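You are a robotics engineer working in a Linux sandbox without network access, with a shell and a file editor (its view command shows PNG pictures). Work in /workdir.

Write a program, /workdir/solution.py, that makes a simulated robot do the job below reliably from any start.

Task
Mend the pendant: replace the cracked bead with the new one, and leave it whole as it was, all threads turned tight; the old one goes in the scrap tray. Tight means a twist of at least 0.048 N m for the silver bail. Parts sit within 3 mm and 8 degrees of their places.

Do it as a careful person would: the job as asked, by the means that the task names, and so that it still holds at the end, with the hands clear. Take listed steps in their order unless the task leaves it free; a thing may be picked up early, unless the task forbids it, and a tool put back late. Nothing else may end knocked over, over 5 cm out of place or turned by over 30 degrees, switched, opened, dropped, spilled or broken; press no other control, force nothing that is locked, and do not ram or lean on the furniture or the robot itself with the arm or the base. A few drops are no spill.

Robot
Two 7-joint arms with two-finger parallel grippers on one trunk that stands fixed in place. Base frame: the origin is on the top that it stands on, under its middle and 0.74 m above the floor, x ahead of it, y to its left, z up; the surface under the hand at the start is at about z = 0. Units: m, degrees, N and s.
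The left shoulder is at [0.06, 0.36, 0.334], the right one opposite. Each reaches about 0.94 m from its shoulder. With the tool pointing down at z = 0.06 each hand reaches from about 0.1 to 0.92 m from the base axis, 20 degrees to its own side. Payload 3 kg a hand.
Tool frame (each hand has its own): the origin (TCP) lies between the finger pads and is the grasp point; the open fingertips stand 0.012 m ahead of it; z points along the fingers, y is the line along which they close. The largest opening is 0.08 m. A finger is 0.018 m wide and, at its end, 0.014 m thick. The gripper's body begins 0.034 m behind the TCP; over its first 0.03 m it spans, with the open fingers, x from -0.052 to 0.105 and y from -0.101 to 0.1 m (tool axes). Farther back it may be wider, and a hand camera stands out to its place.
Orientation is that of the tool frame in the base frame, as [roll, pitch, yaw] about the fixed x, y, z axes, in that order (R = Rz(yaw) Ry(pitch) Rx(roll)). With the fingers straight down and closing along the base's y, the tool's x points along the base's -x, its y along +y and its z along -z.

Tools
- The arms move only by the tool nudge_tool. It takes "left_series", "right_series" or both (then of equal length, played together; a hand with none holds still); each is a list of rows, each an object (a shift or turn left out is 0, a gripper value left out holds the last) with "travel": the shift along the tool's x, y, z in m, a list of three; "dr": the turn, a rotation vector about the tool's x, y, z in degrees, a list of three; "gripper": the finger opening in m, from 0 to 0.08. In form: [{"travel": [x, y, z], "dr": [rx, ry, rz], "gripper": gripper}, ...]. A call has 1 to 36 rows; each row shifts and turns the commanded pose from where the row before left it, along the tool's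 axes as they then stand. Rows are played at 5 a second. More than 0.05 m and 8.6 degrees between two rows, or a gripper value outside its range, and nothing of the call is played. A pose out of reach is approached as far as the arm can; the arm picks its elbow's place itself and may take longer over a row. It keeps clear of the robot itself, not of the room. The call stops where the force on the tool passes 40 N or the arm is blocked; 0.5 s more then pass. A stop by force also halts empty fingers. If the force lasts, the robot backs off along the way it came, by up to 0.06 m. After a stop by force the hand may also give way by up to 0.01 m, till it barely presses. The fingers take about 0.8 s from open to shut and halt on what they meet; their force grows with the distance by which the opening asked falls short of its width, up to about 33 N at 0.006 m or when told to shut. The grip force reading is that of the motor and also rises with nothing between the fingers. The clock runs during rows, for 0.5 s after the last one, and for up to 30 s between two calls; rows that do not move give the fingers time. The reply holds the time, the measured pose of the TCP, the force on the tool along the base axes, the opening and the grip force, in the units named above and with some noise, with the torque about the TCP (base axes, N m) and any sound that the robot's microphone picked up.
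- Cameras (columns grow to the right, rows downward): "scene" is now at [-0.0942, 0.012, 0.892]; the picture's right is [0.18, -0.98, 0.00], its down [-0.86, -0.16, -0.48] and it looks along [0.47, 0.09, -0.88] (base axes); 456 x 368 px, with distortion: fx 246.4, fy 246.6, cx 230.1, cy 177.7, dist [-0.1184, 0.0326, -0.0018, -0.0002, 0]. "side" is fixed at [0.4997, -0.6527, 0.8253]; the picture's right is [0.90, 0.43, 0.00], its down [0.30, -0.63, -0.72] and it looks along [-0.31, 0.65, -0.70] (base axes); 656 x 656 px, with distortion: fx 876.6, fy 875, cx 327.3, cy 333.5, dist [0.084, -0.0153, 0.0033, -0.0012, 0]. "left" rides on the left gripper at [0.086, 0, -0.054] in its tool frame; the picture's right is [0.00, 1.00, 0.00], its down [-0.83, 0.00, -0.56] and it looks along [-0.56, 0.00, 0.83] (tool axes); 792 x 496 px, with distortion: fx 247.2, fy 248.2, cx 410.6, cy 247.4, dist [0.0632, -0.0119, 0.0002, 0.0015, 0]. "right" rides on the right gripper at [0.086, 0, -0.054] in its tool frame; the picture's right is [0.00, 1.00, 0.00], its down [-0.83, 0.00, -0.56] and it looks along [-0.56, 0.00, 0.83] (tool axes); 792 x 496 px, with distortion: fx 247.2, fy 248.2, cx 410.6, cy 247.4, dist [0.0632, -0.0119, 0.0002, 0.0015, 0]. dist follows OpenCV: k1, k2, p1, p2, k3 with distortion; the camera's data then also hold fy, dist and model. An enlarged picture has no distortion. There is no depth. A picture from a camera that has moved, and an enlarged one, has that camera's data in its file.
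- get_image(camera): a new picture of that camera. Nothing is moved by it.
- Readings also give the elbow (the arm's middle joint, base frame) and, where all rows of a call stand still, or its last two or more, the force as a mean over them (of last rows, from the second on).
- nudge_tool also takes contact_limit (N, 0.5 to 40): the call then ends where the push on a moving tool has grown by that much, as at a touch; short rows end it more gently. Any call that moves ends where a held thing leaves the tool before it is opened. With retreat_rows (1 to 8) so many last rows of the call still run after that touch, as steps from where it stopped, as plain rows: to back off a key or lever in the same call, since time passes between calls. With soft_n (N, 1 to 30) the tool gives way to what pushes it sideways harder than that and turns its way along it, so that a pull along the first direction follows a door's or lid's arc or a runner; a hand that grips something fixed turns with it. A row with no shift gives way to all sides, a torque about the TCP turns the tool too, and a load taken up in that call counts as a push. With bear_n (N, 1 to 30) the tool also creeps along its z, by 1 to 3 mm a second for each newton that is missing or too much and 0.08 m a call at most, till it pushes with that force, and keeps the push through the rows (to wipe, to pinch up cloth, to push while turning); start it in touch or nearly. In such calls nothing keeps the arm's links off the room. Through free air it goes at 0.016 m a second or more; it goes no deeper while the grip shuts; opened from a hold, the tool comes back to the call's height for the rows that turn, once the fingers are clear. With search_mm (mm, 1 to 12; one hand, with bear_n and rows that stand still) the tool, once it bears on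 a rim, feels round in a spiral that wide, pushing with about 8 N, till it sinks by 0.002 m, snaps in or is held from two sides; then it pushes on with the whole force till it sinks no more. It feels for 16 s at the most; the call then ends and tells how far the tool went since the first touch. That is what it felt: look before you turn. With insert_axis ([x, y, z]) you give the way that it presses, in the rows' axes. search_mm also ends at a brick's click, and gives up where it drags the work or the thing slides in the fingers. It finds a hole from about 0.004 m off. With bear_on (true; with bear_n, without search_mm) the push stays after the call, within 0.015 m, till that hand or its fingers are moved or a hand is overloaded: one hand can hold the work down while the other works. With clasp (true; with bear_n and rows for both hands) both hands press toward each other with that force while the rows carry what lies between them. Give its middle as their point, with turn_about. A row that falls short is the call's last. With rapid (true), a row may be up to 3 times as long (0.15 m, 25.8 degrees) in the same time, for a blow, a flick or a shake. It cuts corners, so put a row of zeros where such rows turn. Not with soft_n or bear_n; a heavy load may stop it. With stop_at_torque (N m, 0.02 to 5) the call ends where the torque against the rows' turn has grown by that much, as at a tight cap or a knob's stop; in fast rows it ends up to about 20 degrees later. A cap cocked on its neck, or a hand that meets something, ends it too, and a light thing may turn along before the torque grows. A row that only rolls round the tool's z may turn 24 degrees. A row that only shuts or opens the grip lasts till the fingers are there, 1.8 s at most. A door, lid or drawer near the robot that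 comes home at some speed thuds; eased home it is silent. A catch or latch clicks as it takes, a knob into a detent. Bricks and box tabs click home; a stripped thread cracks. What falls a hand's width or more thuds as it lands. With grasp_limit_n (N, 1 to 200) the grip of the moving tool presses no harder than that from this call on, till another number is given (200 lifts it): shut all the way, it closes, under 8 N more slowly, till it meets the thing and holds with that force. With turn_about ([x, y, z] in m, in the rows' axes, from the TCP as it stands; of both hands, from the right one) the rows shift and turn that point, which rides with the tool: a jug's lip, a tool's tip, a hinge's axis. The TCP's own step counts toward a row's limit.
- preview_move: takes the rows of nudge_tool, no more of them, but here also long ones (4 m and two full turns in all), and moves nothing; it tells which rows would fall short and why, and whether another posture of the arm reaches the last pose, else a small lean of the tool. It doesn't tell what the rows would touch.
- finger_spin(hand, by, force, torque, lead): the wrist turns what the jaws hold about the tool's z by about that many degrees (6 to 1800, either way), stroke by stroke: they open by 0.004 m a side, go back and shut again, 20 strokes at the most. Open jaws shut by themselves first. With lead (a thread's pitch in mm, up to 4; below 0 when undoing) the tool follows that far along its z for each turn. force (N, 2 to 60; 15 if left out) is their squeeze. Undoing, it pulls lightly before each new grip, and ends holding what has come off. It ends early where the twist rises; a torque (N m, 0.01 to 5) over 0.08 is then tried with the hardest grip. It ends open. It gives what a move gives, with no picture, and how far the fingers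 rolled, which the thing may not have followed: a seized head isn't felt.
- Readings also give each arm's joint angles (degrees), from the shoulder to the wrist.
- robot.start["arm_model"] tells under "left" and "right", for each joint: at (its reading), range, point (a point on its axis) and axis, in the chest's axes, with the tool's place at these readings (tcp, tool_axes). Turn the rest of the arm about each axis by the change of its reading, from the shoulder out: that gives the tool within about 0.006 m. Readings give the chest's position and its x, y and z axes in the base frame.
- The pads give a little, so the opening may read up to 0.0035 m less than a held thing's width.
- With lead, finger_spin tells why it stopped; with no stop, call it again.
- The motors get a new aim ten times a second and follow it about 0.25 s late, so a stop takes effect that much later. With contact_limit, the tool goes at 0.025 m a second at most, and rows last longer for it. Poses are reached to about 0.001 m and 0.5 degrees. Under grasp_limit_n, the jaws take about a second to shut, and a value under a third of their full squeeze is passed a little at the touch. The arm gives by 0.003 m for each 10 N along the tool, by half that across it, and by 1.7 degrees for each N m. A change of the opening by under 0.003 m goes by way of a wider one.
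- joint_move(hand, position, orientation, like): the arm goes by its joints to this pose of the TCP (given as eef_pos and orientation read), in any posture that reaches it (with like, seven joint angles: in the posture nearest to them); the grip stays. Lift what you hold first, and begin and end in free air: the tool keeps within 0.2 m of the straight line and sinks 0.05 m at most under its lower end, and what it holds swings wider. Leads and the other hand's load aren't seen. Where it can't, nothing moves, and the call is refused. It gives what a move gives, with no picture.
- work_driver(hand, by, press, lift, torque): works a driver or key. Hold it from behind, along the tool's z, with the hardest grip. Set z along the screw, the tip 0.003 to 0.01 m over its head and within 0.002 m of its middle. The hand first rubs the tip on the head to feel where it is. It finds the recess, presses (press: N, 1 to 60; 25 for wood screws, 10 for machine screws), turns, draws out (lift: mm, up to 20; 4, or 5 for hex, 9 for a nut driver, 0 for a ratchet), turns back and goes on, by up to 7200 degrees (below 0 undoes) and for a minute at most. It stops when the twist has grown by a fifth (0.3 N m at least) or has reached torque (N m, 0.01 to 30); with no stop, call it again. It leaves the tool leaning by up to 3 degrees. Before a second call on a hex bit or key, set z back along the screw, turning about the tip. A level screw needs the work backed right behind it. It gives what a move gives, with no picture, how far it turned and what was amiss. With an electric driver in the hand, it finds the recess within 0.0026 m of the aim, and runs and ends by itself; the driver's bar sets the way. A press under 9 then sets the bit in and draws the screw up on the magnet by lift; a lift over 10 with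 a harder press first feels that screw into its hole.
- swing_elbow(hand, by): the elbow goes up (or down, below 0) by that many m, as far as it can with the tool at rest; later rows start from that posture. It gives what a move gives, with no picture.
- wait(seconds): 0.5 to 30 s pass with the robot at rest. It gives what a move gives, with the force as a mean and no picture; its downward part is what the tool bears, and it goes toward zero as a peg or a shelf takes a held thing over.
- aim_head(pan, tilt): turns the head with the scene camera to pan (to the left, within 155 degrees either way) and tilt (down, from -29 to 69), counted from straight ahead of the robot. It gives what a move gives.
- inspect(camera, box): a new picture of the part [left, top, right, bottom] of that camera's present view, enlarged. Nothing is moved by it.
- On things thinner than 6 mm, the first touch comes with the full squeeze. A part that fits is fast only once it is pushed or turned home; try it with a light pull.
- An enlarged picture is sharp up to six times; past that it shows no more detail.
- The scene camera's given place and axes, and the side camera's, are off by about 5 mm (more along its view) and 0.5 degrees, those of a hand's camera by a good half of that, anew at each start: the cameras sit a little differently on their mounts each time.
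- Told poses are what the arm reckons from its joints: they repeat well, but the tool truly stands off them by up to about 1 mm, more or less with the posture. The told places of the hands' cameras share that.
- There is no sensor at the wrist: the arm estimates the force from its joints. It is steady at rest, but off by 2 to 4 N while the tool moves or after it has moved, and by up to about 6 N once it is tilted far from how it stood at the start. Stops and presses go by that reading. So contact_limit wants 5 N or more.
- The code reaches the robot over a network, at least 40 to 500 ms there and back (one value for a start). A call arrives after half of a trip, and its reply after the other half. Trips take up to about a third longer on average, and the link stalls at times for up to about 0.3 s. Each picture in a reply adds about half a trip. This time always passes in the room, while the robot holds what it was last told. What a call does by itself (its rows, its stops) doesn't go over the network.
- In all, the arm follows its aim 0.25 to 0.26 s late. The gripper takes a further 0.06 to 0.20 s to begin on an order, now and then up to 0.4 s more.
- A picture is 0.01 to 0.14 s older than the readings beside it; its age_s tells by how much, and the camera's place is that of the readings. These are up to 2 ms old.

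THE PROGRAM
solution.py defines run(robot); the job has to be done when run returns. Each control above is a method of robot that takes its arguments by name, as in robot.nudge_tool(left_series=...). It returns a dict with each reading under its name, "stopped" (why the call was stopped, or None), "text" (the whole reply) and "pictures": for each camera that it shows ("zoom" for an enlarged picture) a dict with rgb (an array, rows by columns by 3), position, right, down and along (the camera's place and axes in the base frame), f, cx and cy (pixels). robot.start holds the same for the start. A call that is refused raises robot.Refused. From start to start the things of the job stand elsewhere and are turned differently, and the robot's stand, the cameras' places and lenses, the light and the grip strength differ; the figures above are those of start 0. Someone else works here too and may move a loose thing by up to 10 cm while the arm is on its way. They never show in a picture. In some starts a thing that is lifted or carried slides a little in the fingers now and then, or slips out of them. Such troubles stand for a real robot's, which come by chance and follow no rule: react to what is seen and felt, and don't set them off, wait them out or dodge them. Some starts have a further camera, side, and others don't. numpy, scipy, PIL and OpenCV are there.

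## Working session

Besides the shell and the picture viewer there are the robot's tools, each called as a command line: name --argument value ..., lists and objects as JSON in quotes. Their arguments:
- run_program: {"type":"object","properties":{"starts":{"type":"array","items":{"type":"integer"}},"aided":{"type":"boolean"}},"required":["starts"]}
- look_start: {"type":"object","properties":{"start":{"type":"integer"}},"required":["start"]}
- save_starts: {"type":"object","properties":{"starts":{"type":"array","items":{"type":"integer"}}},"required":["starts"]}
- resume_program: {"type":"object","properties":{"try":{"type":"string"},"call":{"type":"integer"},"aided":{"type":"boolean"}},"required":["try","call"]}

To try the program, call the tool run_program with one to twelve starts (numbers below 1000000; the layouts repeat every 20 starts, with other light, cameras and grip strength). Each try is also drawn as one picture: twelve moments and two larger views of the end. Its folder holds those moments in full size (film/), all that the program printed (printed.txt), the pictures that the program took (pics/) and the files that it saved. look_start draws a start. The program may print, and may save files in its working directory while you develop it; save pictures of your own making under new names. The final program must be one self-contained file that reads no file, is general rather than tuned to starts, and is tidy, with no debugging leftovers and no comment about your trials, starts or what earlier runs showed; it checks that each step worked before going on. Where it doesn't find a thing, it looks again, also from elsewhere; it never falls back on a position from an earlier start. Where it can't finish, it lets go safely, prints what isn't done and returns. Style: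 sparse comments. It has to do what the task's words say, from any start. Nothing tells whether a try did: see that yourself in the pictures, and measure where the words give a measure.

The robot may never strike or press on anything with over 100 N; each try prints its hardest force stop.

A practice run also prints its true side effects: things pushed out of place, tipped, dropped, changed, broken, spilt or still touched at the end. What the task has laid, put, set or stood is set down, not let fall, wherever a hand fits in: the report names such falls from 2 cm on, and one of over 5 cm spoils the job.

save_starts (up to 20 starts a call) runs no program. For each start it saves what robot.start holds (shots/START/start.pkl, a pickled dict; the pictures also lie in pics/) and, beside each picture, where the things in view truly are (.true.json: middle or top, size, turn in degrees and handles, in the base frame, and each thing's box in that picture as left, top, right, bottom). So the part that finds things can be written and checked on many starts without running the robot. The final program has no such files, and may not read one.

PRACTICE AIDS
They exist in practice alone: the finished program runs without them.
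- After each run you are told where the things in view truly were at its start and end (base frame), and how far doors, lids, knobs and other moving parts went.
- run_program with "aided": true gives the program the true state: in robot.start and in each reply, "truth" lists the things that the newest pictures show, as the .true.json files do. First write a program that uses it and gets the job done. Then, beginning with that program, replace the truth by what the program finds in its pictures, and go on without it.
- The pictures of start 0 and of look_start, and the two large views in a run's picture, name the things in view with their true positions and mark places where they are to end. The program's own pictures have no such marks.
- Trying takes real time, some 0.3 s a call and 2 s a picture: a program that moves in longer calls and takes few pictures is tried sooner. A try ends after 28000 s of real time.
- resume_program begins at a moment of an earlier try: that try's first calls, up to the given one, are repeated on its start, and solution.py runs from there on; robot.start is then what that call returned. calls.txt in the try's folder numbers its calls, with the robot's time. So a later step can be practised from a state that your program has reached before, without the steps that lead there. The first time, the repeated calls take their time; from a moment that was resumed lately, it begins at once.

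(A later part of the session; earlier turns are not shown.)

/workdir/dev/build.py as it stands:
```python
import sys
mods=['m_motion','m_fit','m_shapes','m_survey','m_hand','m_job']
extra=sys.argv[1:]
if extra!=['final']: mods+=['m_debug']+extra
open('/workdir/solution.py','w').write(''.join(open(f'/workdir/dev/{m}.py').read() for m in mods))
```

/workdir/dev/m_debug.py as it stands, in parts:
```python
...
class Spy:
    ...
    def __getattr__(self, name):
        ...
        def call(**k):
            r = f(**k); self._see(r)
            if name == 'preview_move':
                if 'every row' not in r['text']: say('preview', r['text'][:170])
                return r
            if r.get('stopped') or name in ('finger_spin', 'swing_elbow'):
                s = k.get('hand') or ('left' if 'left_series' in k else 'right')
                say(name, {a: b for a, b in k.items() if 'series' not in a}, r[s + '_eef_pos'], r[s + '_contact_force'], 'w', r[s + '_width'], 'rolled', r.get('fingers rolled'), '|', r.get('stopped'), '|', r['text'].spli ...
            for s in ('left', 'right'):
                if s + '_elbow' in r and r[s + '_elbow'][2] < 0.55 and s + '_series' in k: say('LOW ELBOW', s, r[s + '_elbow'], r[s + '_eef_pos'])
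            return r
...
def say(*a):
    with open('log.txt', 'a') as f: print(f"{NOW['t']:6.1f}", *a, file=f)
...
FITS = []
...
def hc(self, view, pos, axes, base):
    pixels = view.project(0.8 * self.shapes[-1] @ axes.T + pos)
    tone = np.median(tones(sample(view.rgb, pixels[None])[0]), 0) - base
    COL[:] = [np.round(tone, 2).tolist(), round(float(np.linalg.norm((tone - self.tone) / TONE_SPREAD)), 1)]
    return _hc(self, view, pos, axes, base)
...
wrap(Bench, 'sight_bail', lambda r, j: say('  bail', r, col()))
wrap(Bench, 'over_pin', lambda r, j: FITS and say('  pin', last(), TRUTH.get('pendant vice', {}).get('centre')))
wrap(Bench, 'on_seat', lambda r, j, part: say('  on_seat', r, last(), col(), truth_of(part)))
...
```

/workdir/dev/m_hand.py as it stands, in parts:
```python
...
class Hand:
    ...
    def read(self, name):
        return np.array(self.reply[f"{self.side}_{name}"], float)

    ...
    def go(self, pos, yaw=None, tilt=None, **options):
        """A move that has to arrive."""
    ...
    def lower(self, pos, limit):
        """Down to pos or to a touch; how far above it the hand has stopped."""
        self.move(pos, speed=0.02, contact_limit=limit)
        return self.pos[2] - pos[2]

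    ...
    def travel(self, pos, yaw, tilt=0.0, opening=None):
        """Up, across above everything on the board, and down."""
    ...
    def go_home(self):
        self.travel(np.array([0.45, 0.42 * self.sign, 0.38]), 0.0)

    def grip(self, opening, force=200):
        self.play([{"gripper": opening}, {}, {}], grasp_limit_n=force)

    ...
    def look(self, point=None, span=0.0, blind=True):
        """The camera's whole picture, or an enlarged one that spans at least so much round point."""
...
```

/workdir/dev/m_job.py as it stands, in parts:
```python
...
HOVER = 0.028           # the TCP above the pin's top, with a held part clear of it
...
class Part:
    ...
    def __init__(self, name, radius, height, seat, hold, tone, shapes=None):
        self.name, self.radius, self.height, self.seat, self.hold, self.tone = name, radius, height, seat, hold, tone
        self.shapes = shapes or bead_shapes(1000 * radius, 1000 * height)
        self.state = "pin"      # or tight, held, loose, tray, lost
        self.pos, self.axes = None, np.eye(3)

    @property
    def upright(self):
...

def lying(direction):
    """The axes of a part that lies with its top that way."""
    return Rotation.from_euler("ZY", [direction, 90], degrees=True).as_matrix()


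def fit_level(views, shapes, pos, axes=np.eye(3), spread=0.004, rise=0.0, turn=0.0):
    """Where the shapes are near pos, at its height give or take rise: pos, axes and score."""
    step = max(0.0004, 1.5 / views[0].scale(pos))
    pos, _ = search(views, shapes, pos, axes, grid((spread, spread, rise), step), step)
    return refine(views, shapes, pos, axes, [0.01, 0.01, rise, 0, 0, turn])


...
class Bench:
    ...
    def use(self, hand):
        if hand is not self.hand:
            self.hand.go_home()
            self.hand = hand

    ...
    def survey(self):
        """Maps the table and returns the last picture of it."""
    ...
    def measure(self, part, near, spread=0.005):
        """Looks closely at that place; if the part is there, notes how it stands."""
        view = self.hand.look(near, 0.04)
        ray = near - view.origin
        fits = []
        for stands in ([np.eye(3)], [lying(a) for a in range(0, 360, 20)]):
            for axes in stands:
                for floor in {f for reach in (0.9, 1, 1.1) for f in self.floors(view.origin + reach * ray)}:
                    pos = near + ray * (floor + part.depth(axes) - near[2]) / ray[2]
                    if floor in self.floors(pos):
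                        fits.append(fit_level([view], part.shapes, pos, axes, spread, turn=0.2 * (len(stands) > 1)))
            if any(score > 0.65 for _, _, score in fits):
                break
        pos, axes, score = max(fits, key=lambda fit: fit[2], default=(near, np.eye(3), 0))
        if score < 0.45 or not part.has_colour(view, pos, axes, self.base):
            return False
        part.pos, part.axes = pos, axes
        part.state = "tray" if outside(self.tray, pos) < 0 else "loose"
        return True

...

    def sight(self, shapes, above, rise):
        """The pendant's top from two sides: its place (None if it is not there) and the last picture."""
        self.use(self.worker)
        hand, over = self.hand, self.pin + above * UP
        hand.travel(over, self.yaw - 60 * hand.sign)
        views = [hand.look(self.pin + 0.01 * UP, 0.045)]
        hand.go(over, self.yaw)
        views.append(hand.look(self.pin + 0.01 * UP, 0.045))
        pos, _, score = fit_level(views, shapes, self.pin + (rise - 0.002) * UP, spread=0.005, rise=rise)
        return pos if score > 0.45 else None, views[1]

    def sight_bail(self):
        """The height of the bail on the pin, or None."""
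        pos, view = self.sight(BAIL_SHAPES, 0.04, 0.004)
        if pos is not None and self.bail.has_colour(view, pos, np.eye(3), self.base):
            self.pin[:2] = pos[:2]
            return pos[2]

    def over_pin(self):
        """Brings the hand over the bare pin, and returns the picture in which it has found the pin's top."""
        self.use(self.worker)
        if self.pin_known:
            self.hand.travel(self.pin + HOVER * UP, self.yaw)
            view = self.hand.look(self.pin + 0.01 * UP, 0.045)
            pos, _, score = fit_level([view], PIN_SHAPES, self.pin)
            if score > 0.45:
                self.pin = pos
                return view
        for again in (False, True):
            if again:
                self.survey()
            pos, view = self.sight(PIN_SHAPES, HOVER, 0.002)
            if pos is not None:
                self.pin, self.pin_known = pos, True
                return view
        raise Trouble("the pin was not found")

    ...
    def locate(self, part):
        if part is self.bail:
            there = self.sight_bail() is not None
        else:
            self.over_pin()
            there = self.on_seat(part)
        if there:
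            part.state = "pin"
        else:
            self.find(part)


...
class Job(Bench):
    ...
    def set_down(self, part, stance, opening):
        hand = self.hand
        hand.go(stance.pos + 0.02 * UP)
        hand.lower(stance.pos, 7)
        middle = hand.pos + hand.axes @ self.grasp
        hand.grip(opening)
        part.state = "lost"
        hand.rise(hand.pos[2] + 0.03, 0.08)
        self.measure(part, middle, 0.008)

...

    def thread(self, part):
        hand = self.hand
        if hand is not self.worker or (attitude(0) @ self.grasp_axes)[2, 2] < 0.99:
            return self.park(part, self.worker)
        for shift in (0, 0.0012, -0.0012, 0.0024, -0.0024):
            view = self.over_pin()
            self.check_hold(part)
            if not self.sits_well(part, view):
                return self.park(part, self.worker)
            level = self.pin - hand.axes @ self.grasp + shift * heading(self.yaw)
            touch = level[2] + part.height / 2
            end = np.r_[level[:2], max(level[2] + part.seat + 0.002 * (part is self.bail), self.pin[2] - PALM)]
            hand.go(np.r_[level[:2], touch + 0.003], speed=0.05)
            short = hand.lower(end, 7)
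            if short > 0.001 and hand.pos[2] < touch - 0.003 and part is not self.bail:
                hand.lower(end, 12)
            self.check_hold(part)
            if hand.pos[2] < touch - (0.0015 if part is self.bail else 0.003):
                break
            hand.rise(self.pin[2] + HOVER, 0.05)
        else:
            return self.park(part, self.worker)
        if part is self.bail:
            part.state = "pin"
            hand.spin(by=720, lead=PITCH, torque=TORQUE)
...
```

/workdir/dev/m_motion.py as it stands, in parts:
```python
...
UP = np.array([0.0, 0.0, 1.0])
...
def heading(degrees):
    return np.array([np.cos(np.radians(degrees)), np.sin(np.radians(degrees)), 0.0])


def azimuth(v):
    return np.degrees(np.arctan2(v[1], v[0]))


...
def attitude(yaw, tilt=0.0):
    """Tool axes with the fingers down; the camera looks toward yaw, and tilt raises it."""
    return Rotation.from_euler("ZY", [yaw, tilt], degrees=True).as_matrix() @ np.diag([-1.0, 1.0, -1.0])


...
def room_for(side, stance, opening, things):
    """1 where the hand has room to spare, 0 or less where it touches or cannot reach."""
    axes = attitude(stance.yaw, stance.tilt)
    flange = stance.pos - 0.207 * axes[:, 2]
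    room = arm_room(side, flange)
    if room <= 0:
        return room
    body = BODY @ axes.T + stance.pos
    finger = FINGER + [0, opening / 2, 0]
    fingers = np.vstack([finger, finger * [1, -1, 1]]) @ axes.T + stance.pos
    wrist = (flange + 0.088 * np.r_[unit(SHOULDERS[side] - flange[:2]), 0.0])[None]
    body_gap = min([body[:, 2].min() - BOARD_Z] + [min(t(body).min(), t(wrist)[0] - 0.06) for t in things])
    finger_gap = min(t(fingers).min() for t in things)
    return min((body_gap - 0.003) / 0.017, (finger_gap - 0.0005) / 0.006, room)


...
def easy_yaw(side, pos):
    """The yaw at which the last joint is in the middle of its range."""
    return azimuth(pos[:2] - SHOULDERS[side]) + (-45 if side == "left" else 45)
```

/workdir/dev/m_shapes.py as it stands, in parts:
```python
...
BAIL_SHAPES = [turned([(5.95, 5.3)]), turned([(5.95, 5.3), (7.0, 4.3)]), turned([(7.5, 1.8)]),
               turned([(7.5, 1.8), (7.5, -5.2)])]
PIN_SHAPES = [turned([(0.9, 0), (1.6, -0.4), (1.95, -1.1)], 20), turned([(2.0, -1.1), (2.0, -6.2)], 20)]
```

```bash
cd /workdir/dev
python - <<'E'
def sub(f,a,b):
    s=open(f).read(); assert s.count(a)==1,(f,a,s.count(a)); open(f,'w').write(s.replace(a,b))
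sub('m_hand.py','np.array([0.45, 0.42 * self.sign, 0.38])','np.array([0.45, 0.34 * self.sign, 0.41])')
sub('m_motion.py','''    return min((body_gap - 0.003) / 0.017, (finger_gap - 0.0005) / 0.006, room)''','''    rooms = np.minimum([(body_gap - 0.003) / 0.017, (finger_gap - 0.0005) / 0.006, room], 1)
    return rooms.min() * (1 + rooms.prod() / max(rooms.min(), 0.01)) / 2 if rooms.min() > 0 else rooms.min()''')
sub('m_motion.py','''    rooms = np.minimum([(body_gap - 0.003) / 0.017, (finger_gap - 0.0005) / 0.006, room], 1)
    return rooms.min() * (1 + rooms.prod() / max(rooms.min(), 0.01)) / 2 if rooms.min() > 0 else rooms.min()''','''    return np.clip([(body_gap - 0.003) / 0.017, (finger_gap - 0.0005) / 0.006, room], 0, 1).prod() ** 0.6''')
sub('m_motion.py','''    if room <= 0:
        return room
''','''    if room <= 0:
        return 0.0
''')
sub('m_motion.py','has room to spare, 0 or less where','has room to spare, 0 where')
sub('m_job.py','''        self.pos, self.axes = None, np.eye(3)
''','''        self.pos, self.axes = None, np.eye(3)
        self.turn = 0.0         # about the vertical, since it left the pin
''')
sub('m_job.py','''def lying(direction):
    """The axes of a part that lies with its top that way."""
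    return Rotation.from_euler("ZY", [direction, 90], degrees=True).as_matrix()
''','''def leaning(direction, angle):
    """The axes of a part whose top leans that way."""
    return Rotation.from_euler("ZY", [direction, angle], degrees=True).as_matrix()
''')
sub('m_job.py','([np.eye(3)], [lying(a) for a in range(0, 360, 20)])','([leaning(part.turn, 0)], [leaning(a, 90) for a in range(0, 360, 20)])')
sub('m_job.py','''        middle = hand.pos + hand.axes @ self.grasp
        hand.grip(opening)
''','''        middle, part.turn = hand.pos + hand.axes @ self.grasp, azimuth(hand.axes @ self.grasp_axes[:, 0])
        hand.grip(opening)
''')
sub('m_job.py','''    def over_pin(self):
        """Brings the hand over the bare pin, and returns the picture in which it has found the pin's top."""
        self.use(self.worker)
        if self.pin_known:
            self.hand.travel(self.pin + HOVER * UP, self.yaw)
            view = self.hand.look(self.pin + 0.01 * UP, 0.045)
            pos, _, score = fit_level([view], PIN_SHAPES, self.pin)
            if score > 0.45:
                self.pin = pos
                return view
        for again in (False, True):
            if again:
                self.survey()
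            pos, view = self.sight(PIN_SHAPES, HOVER, 0.002)
''','''    def over_pin(self, yaw):
        """Brings the hand over the bare pin, and returns the picture in which it has found the pin's top."""
        self.use(self.worker)
        if self.pin_known:
            self.hand.travel(self.pin + HOVER * UP, yaw)
            view = self.hand.look(self.pin + 0.01 * UP, 0.045)
            pos, _, score = fit_level([view], PIN_SHAPES, self.pin)
            if score > 0.45:
                self.pin = pos
                return view
        for again in (False, True):
            if again:
                self.survey()
            pos, view = self.sight(PIN_SHAPES, HOVER, 0.002, yaw)
''')
sub('m_job.py','''    def sight(self, shapes, above, rise):''','''    def sight(self, shapes, above, rise, yaw):''')
sub('m_job.py','''        hand.travel(over, self.yaw - 60 * hand.sign)
''','''        hand.travel(over, yaw + np.copysign(60, easy_yaw(hand.side, over) - yaw))
''')
sub('m_job.py','''        hand.go(over, self.yaw)
''','''        hand.go(over, yaw)
''')
sub('m_job.py','self.sight(BAIL_SHAPES, 0.04, 0.004)','self.sight(BAIL_SHAPES, 0.04, 0.004, self.yaw)')
sub('m_job.py','''            self.over_pin()
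            there''','''            self.over_pin(self.yaw)
            there''')
sub('m_job.py','''        self.over_pin()
        hand, middle''','''        self.over_pin(self.yaw)
        hand, middle''')
sub('m_job.py','''        for shift in (0, 0.0012, -0.0012, 0.0024, -0.0024):
            view = self.over_pin()
''','''        yaw = self.bail_yaw() if part is self.bail else self.yaw
        for shift in (0, 0.0012, -0.0012, 0.0024, -0.0024):
            view = self.over_pin(yaw)
''')
sub('m_job.py','shift * heading(self.yaw)','shift * heading(yaw)')
sub('m_job.py','''            short = hand.lower(end, 7)
            if short > 0.001 and hand.pos[2] < touch - 0.003 and part is not self.bail:
                hand.lower(end, 12)
''','''            if hand.lower(end, 7) > 0.0015:
                hand.lower(end, 12 if hand.pos[2] < touch - 0.004 else 7)
''')
sub('m_job.py','''    def thread(self, part):
''','''    def bail_yaw(self):
        """The hand's yaw at which the held bail faces as it did when it came off."""
        easy = easy_yaw(self.hand.side, self.pin)
        off = (180 - easy - azimuth(attitude(0) @ self.grasp_axes[:, 0])) % 360 - 180
        return easy + (off if abs(off) < 140 else off - np.copysign(180, off))

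    def thread(self, part):
''')
sub('m_debug.py',"lambda r, j: FITS and say('  pin'","lambda r, j, y: FITS and say('  pin', round(y)")
sub('m_debug.py',"COL[:] = [np.round(tone, 2).tolist(),","COL[:] = [np.round(tone.astype(float), 2).tolist(),")
sub('m_debug.py',"r[s + '_elbow'][2] < 0.55","r[s + '_elbow'][2] < 0.49")
sub('m_debug.py',""" @{t['at']}\"""",'"')
sub('m_debug.py',"'|', r.get('stopped'), '|', r['text'].split('\\n')[-1][:90] if name == 'finger_spin' else '')","'|', str(r.get('stopped'))[:90])")
E
python build.py; cd ..; python -c "import solution"
```

```text
(no output)
```

run_program --starts '[1,3,4,6,7,8,9,10,11,13,15,16]' --aided true

```text
start 1: the program ran to its end; ended at 608 s after 221 calls; force stops 0; side effects: none; picture: runs/020_start1/film.png
truly, at the start (base frame, m): white bead middle [0.21, 0.08, 0.065], turned -90.0 degrees; purple bead middle [0.21, 0.08, 0.076], turned -90.0 degrees; new bead middle [0.313, 0.039, 0.008], turned -154.0 degrees; amber bead middle [0.21, 0.08, 0.105], turned -90.0 degrees; black bead middle [0.21, 0.08, 0.117], turned -90.0 degrees; pink bead middle [0.21, 0.08, 0.128], turned -90.0 degrees; silver bail middle [0.21, 0.08, 0.145], turned -90.0 degrees; cracked bead middle [0.21, 0.08, 0.091], turned -90.0 degrees; scrap tray top [0.225, 0.22, 0.012], turned 90.0 degrees; pendant leaflet middle [0.492, 0.013, 0.133], turned -95.0 degrees
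truly, at the end (base frame, m): white bead middle [0.21, 0.08, 0.065], turned -90.0 degrees; purple bead middle [0.21, 0.08, 0.076], turned -90.0 degrees; new bead middle [0.21, 0.08, 0.091], turned -152.0 degrees; amber bead middle [0.21, 0.08, 0.105], turned -92.0 degrees; black bead middle [0.21, 0.08, 0.117], turned -92.0 degrees; pink bead middle [0.21, 0.08, 0.128], turned -92.0 degrees; silver bail middle [0.21, 0.08, 0.145], turned -91.0 degrees; cracked bead middle [0.227, 0.221, 0.02], turned -107.0 degrees; scrap tray top [0.225, 0.22, 0.012], turned 90.0 degrees; purple cloth middle [0.377, -0.373, 0.0], its own corners [[0.249, -0.243, 0.001], [0.245, -0.492, 0.001], [0.497, -0.499, 0.001], [0.501, -0.25, 0.002]], 100% lying open
The pendant is mended.
sim 607.9

start 3: the program ran to its end; ended at 623 s after 242 calls; force stops 0; side effects: none; picture: runs/020_start3/film.png
truly, at the start (base frame, m): white bead middle [0.21, -0.02, 0.065], turned -90.0 degrees; purple bead middle [0.21, -0.02, 0.076], turned -90.0 degrees; new bead middle [0.124, -0.068, 0.016], turned 159.0 degrees; amber bead middle [0.21, -0.02, 0.105], turned -90.0 degrees; black bead middle [0.21, -0.02, 0.117], turned -90.0 degrees; pink bead middle [0.21, -0.02, 0.128], turned -90.0 degrees; silver bail middle [0.21, -0.02, 0.145], turned -90.0 degrees; cracked bead middle [0.21, -0.02, 0.091], turned -90.0 degrees; scrap tray top [0.225, 0.12, 0.012], turned 90.0 degrees; pendant leaflet middle [0.506, -0.036, 0.133], turned -71.0 degrees; purple cloth middle [0.377, -0.474, 0.0], its own corners [[0.249, -0.343, 0.001], [0.244, -0.592, 0.001], [0.497, -0.599, 0.001], [0.501, -0.35, 0.002]], 100% lying open
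truly, at the end (base frame, m): white bead middle [0.21, -0.02, 0.065], turned -89.0 degrees; purple bead middle [0.21, -0.02, 0.076], turned -89.0 degrees; new bead middle [0.21, -0.02, 0.091], turned 139.0 degrees; amber bead middle [0.21, -0.02, 0.105], turned -149.0 degrees; black bead middle [0.21, -0.019, 0.117], turned -88.0 degrees; pink bead middle [0.21, -0.02, 0.128], turned -88.0 degrees; silver bail middle [0.21, -0.02, 0.145], turned 176.0 degrees; cracked bead middle [0.228, 0.12, 0.02], turned -72.0 degrees; scrap tray top [0.225, 0.12, 0.012], turned 90.0 degrees; purple cloth middle [0.377, -0.474, 0.0], its own corners [[0.249, -0.343, 0.001], [0.244, -0.592, 0.001], [0.497, -0.599, 0.001], [0.501, -0.35, 0.002]], 100% lying open; pendant leaflet middle [0.506, -0.036, 0.133], turned -71.0 degrees
cracked bead: the left hand stopped in row 9 (left hand): the held thing left the tool; the commanded pose is now the measured one
The pendant is mended.
sim 622.8

start 4: the program ran to its end; ended at 321 s after 121 calls; force stops 0; side effects: none; picture: runs/020_start4/film.png
truly, at the start (base frame, m): white bead middle [0.21, -0.02, 0.065], turned -90.0 degrees; purple bead middle [0.21, -0.02, 0.076], turned -90.0 degrees; new bead middle [0.113, -0.012, 0.016], turned 138.0 degrees; amber bead middle [0.21, -0.02, 0.105], turned -90.0 degrees; black bead middle [0.21, -0.02, 0.117], turned -90.0 degrees; pink bead middle [0.21, -0.02, 0.128], turned -90.0 degrees; silver bail middle [0.21, -0.02, 0.145], turned -90.0 degrees; cracked bead middle [0.21, -0.02, 0.091], turned -90.0 degrees; scrap tray top [0.298, -0.145, 0.011], turned 102.0 degrees; pendant leaflet middle [0.512, -0.021, 0.133], turned -80.0 degrees; purple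 cloth middle [0.377, -0.473, 0.0], its own corners [[0.249, -0.343, 0.001], [0.245, -0.592, 0.001], [0.497, -0.599, 0.001], [0.501, -0.35, 0.002]], 100% lying open; scrap tray middle [0.298, -0.145, 0.016], turned -78.0 degrees
truly, at the end (base frame, m): white bead middle [0.21, -0.02, 0.065], turned -90.0 degrees; purple bead middle [0.21, -0.02, 0.077], turned -90.0 degrees; new bead middle [0.113, -0.012, 0.016], turned 138.0 degrees; amber bead middle [0.235, 0.06, 0.015], turned -176.0 degrees; black bead middle [0.16, -0.105, 0.014], turned -144.0 degrees; pink bead middle [0.204, -0.134, 0.013], turned -112.0 degrees; silver bail middle [0.265, 0.089, 0.019], turned -104.0 degrees; cracked bead middle [0.31, -0.149, 0.017], turned -92.0 degrees; scrap tray top [0.298, -0.145, 0.011], turned 102.0 degrees; purple cloth middle [0.377, -0.473, 0.0], its own corners [[0.249, -0.343, 0.001], [0.245, -0.592, 0.001], [0.497, -0.599, 0.001], [0.501, -0.35, 0.002]], 100% lying open
new bead: there is no room to take the new bead
new bead: there is no room to take the new bead
new bead: there is no room to take the new bead
new bead: there is no room to take the new bead
new bead: there is no room to take the new bead
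new bead: there is no room to take the new bead
new bead: there is no room to take the new bead
Not done: the new bead could not be brought to its place. The bail is loose. The pink bead is loose. The black bead is loose. The amber bead is loose. The cracked bead is tray. The new bead is loose.
sim 321.2

start 6: the program ran to its end; ended at 591 s after 240 calls; force stops 0; side effects: none; picture: runs/020_start6/film.png
truly, at the start (base frame, m): purple bead middle [0.21, 0.08, 0.076], turned -90.0 degrees; new bead middle [0.176, -0.133, 0.008], turned -124.0 degrees; amber bead middle [0.21, 0.08, 0.105], turned -90.0 degrees; black bead middle [0.21, 0.08, 0.117], turned -90.0 degrees; pink bead middle [0.21, 0.08, 0.128], turned -90.0 degrees; silver bail middle [0.21, 0.08, 0.145], turned -90.0 degrees; cracked bead middle [0.21, 0.08, 0.091], turned -90.0 degrees; scrap tray top [0.225, 0.22, 0.012], turned 90.0 degrees; pendant leaflet middle [0.512, 0.005, 0.133], turned -83.0 degrees
truly, at the end (base frame, m): purple bead middle [0.21, 0.079, 0.076], turned -90.0 degrees; new bead middle [0.21, 0.078, 0.091], turned 21.0 degrees; amber bead middle [0.209, 0.079, 0.105], turned -93.0 degrees; black bead middle [0.21, 0.079, 0.117], turned -91.0 degrees; pink bead middle [0.209, 0.079, 0.128], turned -92.0 degrees; silver bail middle [0.21, 0.079, 0.145], turned -93.0 degrees; cracked bead middle [0.228, 0.22, 0.02], turned -107.0 degrees; scrap tray top [0.225, 0.22, 0.012], turned 90.0 degrees; purple cloth middle [0.377, -0.374, 0.0], its own corners [[0.249, -0.243, 0.001], [0.244, -0.492, 0.001], [0.497, -0.499, 0.001], [0.501, -0.25, 0.002]], 100% lying open
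The pendant is mended.
sim 591.1

start 7: the program ran to its end; ended at 553 s after 227 calls; force stops 0; side effects: none; picture: runs/020_start7/film.png
truly, at the start (base frame, m): purple bead middle [0.21, -0.02, 0.076], turned -90.0 degrees; new bead middle [0.127, -0.083, 0.016], turned 21.0 degrees; amber bead middle [0.21, -0.02, 0.105], turned -90.0 degrees; black bead middle [0.21, -0.02, 0.117], turned -90.0 degrees; silver bail middle [0.21, -0.02, 0.145], turned -90.0 degrees; cracked bead middle [0.21, -0.02, 0.091], turned -90.0 degrees; scrap tray top [0.294, -0.126, 0.011], turned 97.0 degrees; pendant leaflet middle [0.509, 0.084, 0.133], turned -107.0 degrees; purple cloth middle [0.377, -0.473, 0.0], its own corners [[0.249, -0.343, 0.001], [0.245, -0.592, 0.001], [0.497, -0.599, 0.001], [0.501, -0.35, 0.002]], 100% lying open; scrap tray middle [0.295, -0.126, 0.016], turned -83.0 degrees
truly, at the end (base frame, m): purple bead middle [0.212, -0.018, 0.076], turned -88.0 degrees; new bead middle [0.212, -0.018, 0.091], turned 6.0 degrees; amber bead middle [0.212, -0.018, 0.105], turned -83.0 degrees; black bead middle [0.212, -0.018, 0.117], turned -73.0 degrees; pink bead middle [0.211, -0.018, 0.128], turned -69.0 degrees; silver bail middle [0.211, -0.018, 0.145], turned 176.0 degrees; cracked bead middle [0.314, -0.13, 0.016], turned -98.0 degrees; scrap tray top [0.295, -0.126, 0.011], turned 97.0 degrees; pendant leaflet middle [0.509, 0.084, 0.133], turned -107.0 degrees; purple cloth middle [0.377, -0.473, 0.0], its own corners [[0.249, -0.343, 0.001], [0.245, -0.592, 0.001], [0.497, -0.599, 0.001], [0.501, -0.35, 0.002]], 100% lying open
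The pendant is mended.
sim 553.2

start 8: the program ran to its end; ended at 620 s after 225 calls; force stops 0; side effects: none; picture: runs/020_start8/film.png
truly, at the start (base frame, m): white bead middle [0.21, 0.08, 0.065], turned -90.0 degrees; purple bead middle [0.21, 0.08, 0.076], turned -90.0 degrees; new bead middle [0.282, -0.036, 0.016], turned 92.0 degrees; amber bead middle [0.21, 0.08, 0.105], turned -90.0 degrees; black bead middle [0.21, 0.08, 0.117], turned -90.0 degrees; pink bead middle [0.21, 0.08, 0.128], turned -90.0 degrees; silver bail middle [0.21, 0.08, 0.145], turned -90.0 degrees; cracked bead middle [0.21, 0.08, 0.091], turned -90.0 degrees; scrap tray top [0.225, 0.22, 0.012], turned 90.0 degrees; pendant leaflet middle [0.479, 0.083, 0.133], turned -107.0 degrees
truly, at the end (base frame, m): white bead middle [0.21, 0.081, 0.065], turned -91.0 degrees; purple bead middle [0.21, 0.081, 0.076], turned -91.0 degrees; new bead middle [0.21, 0.081, 0.091], turned 88.0 degrees; amber bead middle [0.21, 0.081, 0.105], turned -57.0 degrees; black bead middle [0.21, 0.081, 0.117], turned -93.0 degrees; pink bead middle [0.21, 0.081, 0.128], turned -104.0 degrees; silver bail middle [0.21, 0.08, 0.145], turned -119.0 degrees; cracked bead middle [0.228, 0.22, 0.02], turned -108.0 degrees; scrap tray top [0.225, 0.22, 0.012], turned 90.0 degrees; pendant leaflet middle [0.479, 0.083, 0.133], turned -107.0 degrees; purple cloth middle [0.377, -0.374, 0.0], its own corners [[0.249, -0.243, 0.001], [0.244, -0.492, 0.001], [0.497, -0.499, 0.001], [0.501, -0.25, 0.002]], 100% lying open
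The pendant is mended.
sim 620.0

start 9: the program ran to its end; ended at 628 s after 220 calls; force stops 0; side effects: none; picture: runs/020_start9/film.png
truly, at the start (base frame, m): white bead middle [0.21, -0.02, 0.065], turned -90.0 degrees; purple bead middle [0.21, -0.02, 0.076], turned -90.0 degrees; new bead middle [0.319, -0.193, 0.008], turned -164.0 degrees; amber bead middle [0.21, -0.02, 0.105], turned -90.0 degrees; black bead middle [0.21, -0.02, 0.117], turned -90.0 degrees; pink bead middle [0.21, -0.02, 0.128], turned -90.0 degrees; silver bail middle [0.21, -0.02, 0.145], turned -90.0 degrees; cracked bead middle [0.21, -0.02, 0.091], turned -90.0 degrees; pendant leaflet middle [0.513, -0.017, 0.133], turned -87.0 degrees; purple cloth middle [0.377, -0.474, 0.0], its own corners [[0.249, -0.343, 0.001], [0.244, -0.592, 0.001], [0.497, -0.599, 0.001], [0.501, -0.35, 0.002]], 100% lying open
truly, at the end (base frame, m): white bead middle [0.21, -0.019, 0.065], turned -90.0 degrees; purple bead middle [0.21, -0.019, 0.076], turned -90.0 degrees; new bead middle [0.21, -0.02, 0.091], turned -167.0 degrees; amber bead middle [0.21, -0.02, 0.105], turned -93.0 degrees; black bead middle [0.21, -0.02, 0.117], turned -93.0 degrees; pink bead middle [0.21, -0.019, 0.128], turned -93.0 degrees; silver bail middle [0.21, -0.02, 0.145], turned 179.0 degrees; cracked bead middle [0.231, 0.123, 0.02], turned -61.0 degrees; scrap tray top [0.225, 0.12, 0.012], turned 90.0 degrees; purple cloth middle [0.377, -0.474, 0.0], its own corners [[0.249, -0.343, 0.001], [0.244, -0.592, 0.001], [0.497, -0.599, 0.001], [0.501, -0.35, 0.002]], 100% lying open
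The pendant is mended.
sim 627.9

start 10: the program ran to its end; ended at 737 s after 279 calls; force stops 0; side effects: none; picture: runs/020_start10/film.png
truly, at the start (base frame, m): white bead middle [0.21, 0.08, 0.065], turned -90.0 degrees; purple bead middle [0.21, 0.08, 0.076], turned -90.0 degrees; new bead middle [0.149, -0.115, 0.016], turned 45.0 degrees; amber bead middle [0.21, 0.08, 0.105], turned -90.0 degrees; black bead middle [0.21, 0.08, 0.117], turned -90.0 degrees; pink bead middle [0.21, 0.08, 0.128], turned -90.0 degrees; silver bail middle [0.21, 0.08, 0.145], turned -90.0 degrees; cracked bead middle [0.21, 0.08, 0.091], turned -90.0 degrees; scrap tray top [0.225, 0.22, 0.012], turned 90.0 degrees; pendant leaflet middle [0.495, 0.21, 0.133], turned -100.0 degrees
truly, at the end (base frame, m): white bead middle [0.21, 0.081, 0.065], turned -90.0 degrees; purple bead middle [0.209, 0.081, 0.076], turned -90.0 degrees; new bead middle [0.209, 0.081, 0.091], turned -137.0 degrees; amber bead middle [0.209, 0.081, 0.105], turned -94.0 degrees; black bead middle [0.209, 0.081, 0.117], turned -94.0 degrees; pink bead middle [0.209, 0.081, 0.128], turned -89.0 degrees; silver bail middle [0.209, 0.081, 0.145], turned -150.0 degrees; cracked bead middle [0.228, 0.221, 0.02], turned -108.0 degrees; scrap tray top [0.225, 0.22, 0.012], turned 90.0 degrees; pendant leaflet middle [0.495, 0.21, 0.133], turned -100.0 degrees; purple cloth middle [0.377, -0.374, 0.0], its own corners [[0.249, -0.243, 0.001], [0.244, -0.492, 0.001], [0.497, -0.499, 0.001], [0.501, -0.25, 0.002]], 100% lying open
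The pendant is mended.
sim 737.3

start 11: the program ran to its end; ended at 633 s after 237 calls; force stops 0; side effects: none; picture: runs/020_start11/film.png
truly, at the start (base frame, m): white bead middle [0.21, -0.02, 0.065], turned -90.0 degrees; purple bead middle [0.21, -0.02, 0.076], turned -90.0 degrees; new bead middle [0.304, -0.11, 0.008], turned 65.0 degrees; amber bead middle [0.21, -0.02, 0.105], turned -90.0 degrees; black bead middle [0.21, -0.02, 0.117], turned -90.0 degrees; pink bead middle [0.21, -0.02, 0.128], turned -90.0 degrees; silver bail middle [0.21, -0.02, 0.145], turned -90.0 degrees; cracked bead middle [0.21, -0.02, 0.091], turned -90.0 degrees; scrap tray top [0.225, 0.12, 0.012], turned 90.0 degrees; pendant leaflet middle [0.482, -0.027, 0.133], turned -103.0 degrees; purple cloth middle [0.377, -0.474, 0.0], its own corners [[0.249, -0.343, 0.001], [0.244, -0.592, 0.001], [0.497, -0.599, 0.001], [0.501, -0.35, 0.002]], 100% lying open
truly, at the end (base frame, m): white bead middle [0.21, -0.019, 0.065], turned -90.0 degrees; purple bead middle [0.21, -0.019, 0.076], turned -90.0 degrees; new bead middle [0.21, -0.02, 0.091], turned 89.0 degrees; amber bead middle [0.21, -0.02, 0.105], turned -93.0 degrees; black bead middle [0.21, -0.02, 0.117], turned -91.0 degrees; pink bead middle [0.21, -0.02, 0.128], turned -90.0 degrees; silver bail middle [0.21, -0.019, 0.145], turned -154.0 degrees; cracked bead middle [0.231, 0.124, 0.02], turned -61.0 degrees; scrap tray top [0.225, 0.12, 0.012], turned 90.0 degrees; purple cloth middle [0.377, -0.474, 0.0], its own corners [[0.249, -0.343, 0.001], [0.244, -0.592, 0.001], [0.497, -0.599, 0.001], [0.501, -0.35, 0.002]], 100% lying open
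cracked bead: the cracked bead has left the fingers
The pendant is mended.
sim 633.0

start 13: the program ran to its end; ended at 647 s after 243 calls; force stops 0; side effects: none; picture: runs/020_start13/film.png
truly, at the start (base frame, m): white bead middle [0.21, -0.07, 0.065], turned -90.0 degrees; purple bead middle [0.21, -0.07, 0.076], turned -90.0 degrees; new bead middle [0.288, -0.056, 0.016], turned 30.0 degrees; amber bead middle [0.21, -0.07, 0.105], turned -90.0 degrees; black bead middle [0.21, -0.07, 0.117], turned -90.0 degrees; pink bead middle [0.21, -0.07, 0.128], turned -90.0 degrees; silver bail middle [0.21, -0.07, 0.145], turned -90.0 degrees; cracked bead middle [0.21, -0.07, 0.091], turned -90.0 degrees; scrap tray top [0.221, -0.249, 0.012], turned 7.0 degrees; pendant leaflet middle [0.519, -0.076, 0.133], turned -102.0 degrees; purple cloth middle [0.377, -0.523, 0.0], its own corners [[0.249, -0.393, 0.001], [0.245, -0.642, 0.001], [0.497, -0.649, 0.001], [0.501, -0.4, 0.002]], 100% lying open; scrap tray middle [0.221, -0.249, 0.017], turned -173.0 degrees
truly, at the end (base frame, m): white bead middle [0.211, -0.07, 0.065], turned -93.0 degrees; purple bead middle [0.211, -0.07, 0.076], turned -93.0 degrees; new bead middle [0.211, -0.07, 0.091], turned 179.0 degrees; amber bead middle [0.211, -0.07, 0.105], turned -91.0 degrees; black bead middle [0.211, -0.07, 0.117], turned -91.0 degrees; pink bead middle [0.21, -0.07, 0.128], turned -91.0 degrees; silver bail middle [0.211, -0.07, 0.145], turned -9.0 degrees; cracked bead middle [0.223, -0.247, 0.02], turned -63.0 degrees; scrap tray top [0.221, -0.25, 0.012], turned 7.0 degrees; pendant leaflet middle [0.519, -0.076, 0.133], turned -102.0 degrees
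The pendant is mended.
sim 647.2

start 15: the program ran to its end; ended at 618 s after 229 calls; force stops 0; side effects: none; picture: runs/020_start15/film.png
truly, at the start (base frame, m): white bead middle [0.21, 0.08, 0.065], turned -90.0 degrees; purple bead middle [0.21, 0.08, 0.076], turned -90.0 degrees; new bead middle [0.287, 0.076, 0.016], turned -164.0 degrees; amber bead middle [0.21, 0.08, 0.105], turned -90.0 degrees; black bead middle [0.21, 0.08, 0.117], turned -90.0 degrees; pink bead middle [0.21, 0.08, 0.128], turned -90.0 degrees; silver bail middle [0.21, 0.08, 0.145], turned -90.0 degrees; cracked bead middle [0.21, 0.08, 0.091], turned -90.0 degrees; scrap tray top [0.202, -0.075, 0.012], turned -53.0 degrees; pendant leaflet middle [0.507, 0.077, 0.133], turned -99.0 degrees
truly, at the end (base frame, m): white bead middle [0.21, 0.08, 0.065], turned -88.0 degrees; purple bead middle [0.21, 0.08, 0.076], turned -88.0 degrees; new bead middle [0.209, 0.08, 0.091], turned -174.0 degrees; amber bead middle [0.209, 0.08, 0.105], turned 63.0 degrees; black bead middle [0.209, 0.08, 0.117], turned -81.0 degrees; pink bead middle [0.209, 0.08, 0.128], turned -91.0 degrees; silver bail middle [0.21, 0.08, 0.145], turned 75.0 degrees; cracked bead middle [0.208, -0.071, 0.02], turned -68.0 degrees; scrap tray top [0.202, -0.075, 0.012], turned -53.0 degrees; purple cloth middle [0.377, -0.374, 0.0], its own corners [[0.249, -0.243, 0.001], [0.244, -0.492, 0.001], [0.497, -0.499, 0.001], [0.501, -0.25, 0.002]], 100% lying open; pendant leaflet middle [0.507, 0.077, 0.133], turned -99.0 degrees
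The pendant is mended.
sim 618.1

start 16: the program ran to its end; ended at 653 s after 238 calls; force stops 0; side effects: none; picture: runs/020_start16/film.png
truly, at the start (base frame, m): white bead middle [0.21, -0.02, 0.065], turned -90.0 degrees; purple bead middle [0.21, -0.02, 0.076], turned -90.0 degrees; new bead middle [0.123, -0.039, 0.016], turned -178.0 degrees; amber bead middle [0.21, -0.02, 0.105], turned -90.0 degrees; black bead middle [0.21, -0.02, 0.117], turned -90.0 degrees; pink bead middle [0.21, -0.02, 0.128], turned -90.0 degrees; silver bail middle [0.21, -0.02, 0.145], turned -90.0 degrees; cracked bead middle [0.21, -0.02, 0.091], turned -90.0 degrees; scrap tray top [0.225, 0.12, 0.012], turned 90.0 degrees; pendant leaflet middle [0.512, -0.034, 0.133], turned -82.0 degrees; purple cloth middle [0.377, -0.474, 0.0], its own corners [[0.249, -0.343, 0.001], [0.244, -0.592, 0.001], [0.497, -0.599, 0.001], [0.501, -0.35, 0.002]], 100% lying open
truly, at the end (base frame, m): white bead middle [0.21, -0.02, 0.065], turned -90.0 degrees; purple bead middle [0.21, -0.02, 0.076], turned -90.0 degrees; new bead middle [0.21, -0.021, 0.091], turned 33.0 degrees; amber bead middle [0.21, -0.021, 0.105], turned -92.0 degrees; black bead middle [0.21, -0.02, 0.117], turned -91.0 degrees; pink bead middle [0.21, -0.021, 0.128], turned -91.0 degrees; silver bail middle [0.21, -0.02, 0.145], turned -154.0 degrees; cracked bead middle [0.228, 0.124, 0.02], turned -61.0 degrees; scrap tray top [0.225, 0.12, 0.012], turned 90.0 degrees; purple cloth middle [0.377, -0.474, 0.0], its own corners [[0.249, -0.343, 0.001], [0.244, -0.592, 0.001], [0.497, -0.599, 0.001], [0.501, -0.35, 0.002]], 100% lying open
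The pendant is mended.
sim 653.2
```

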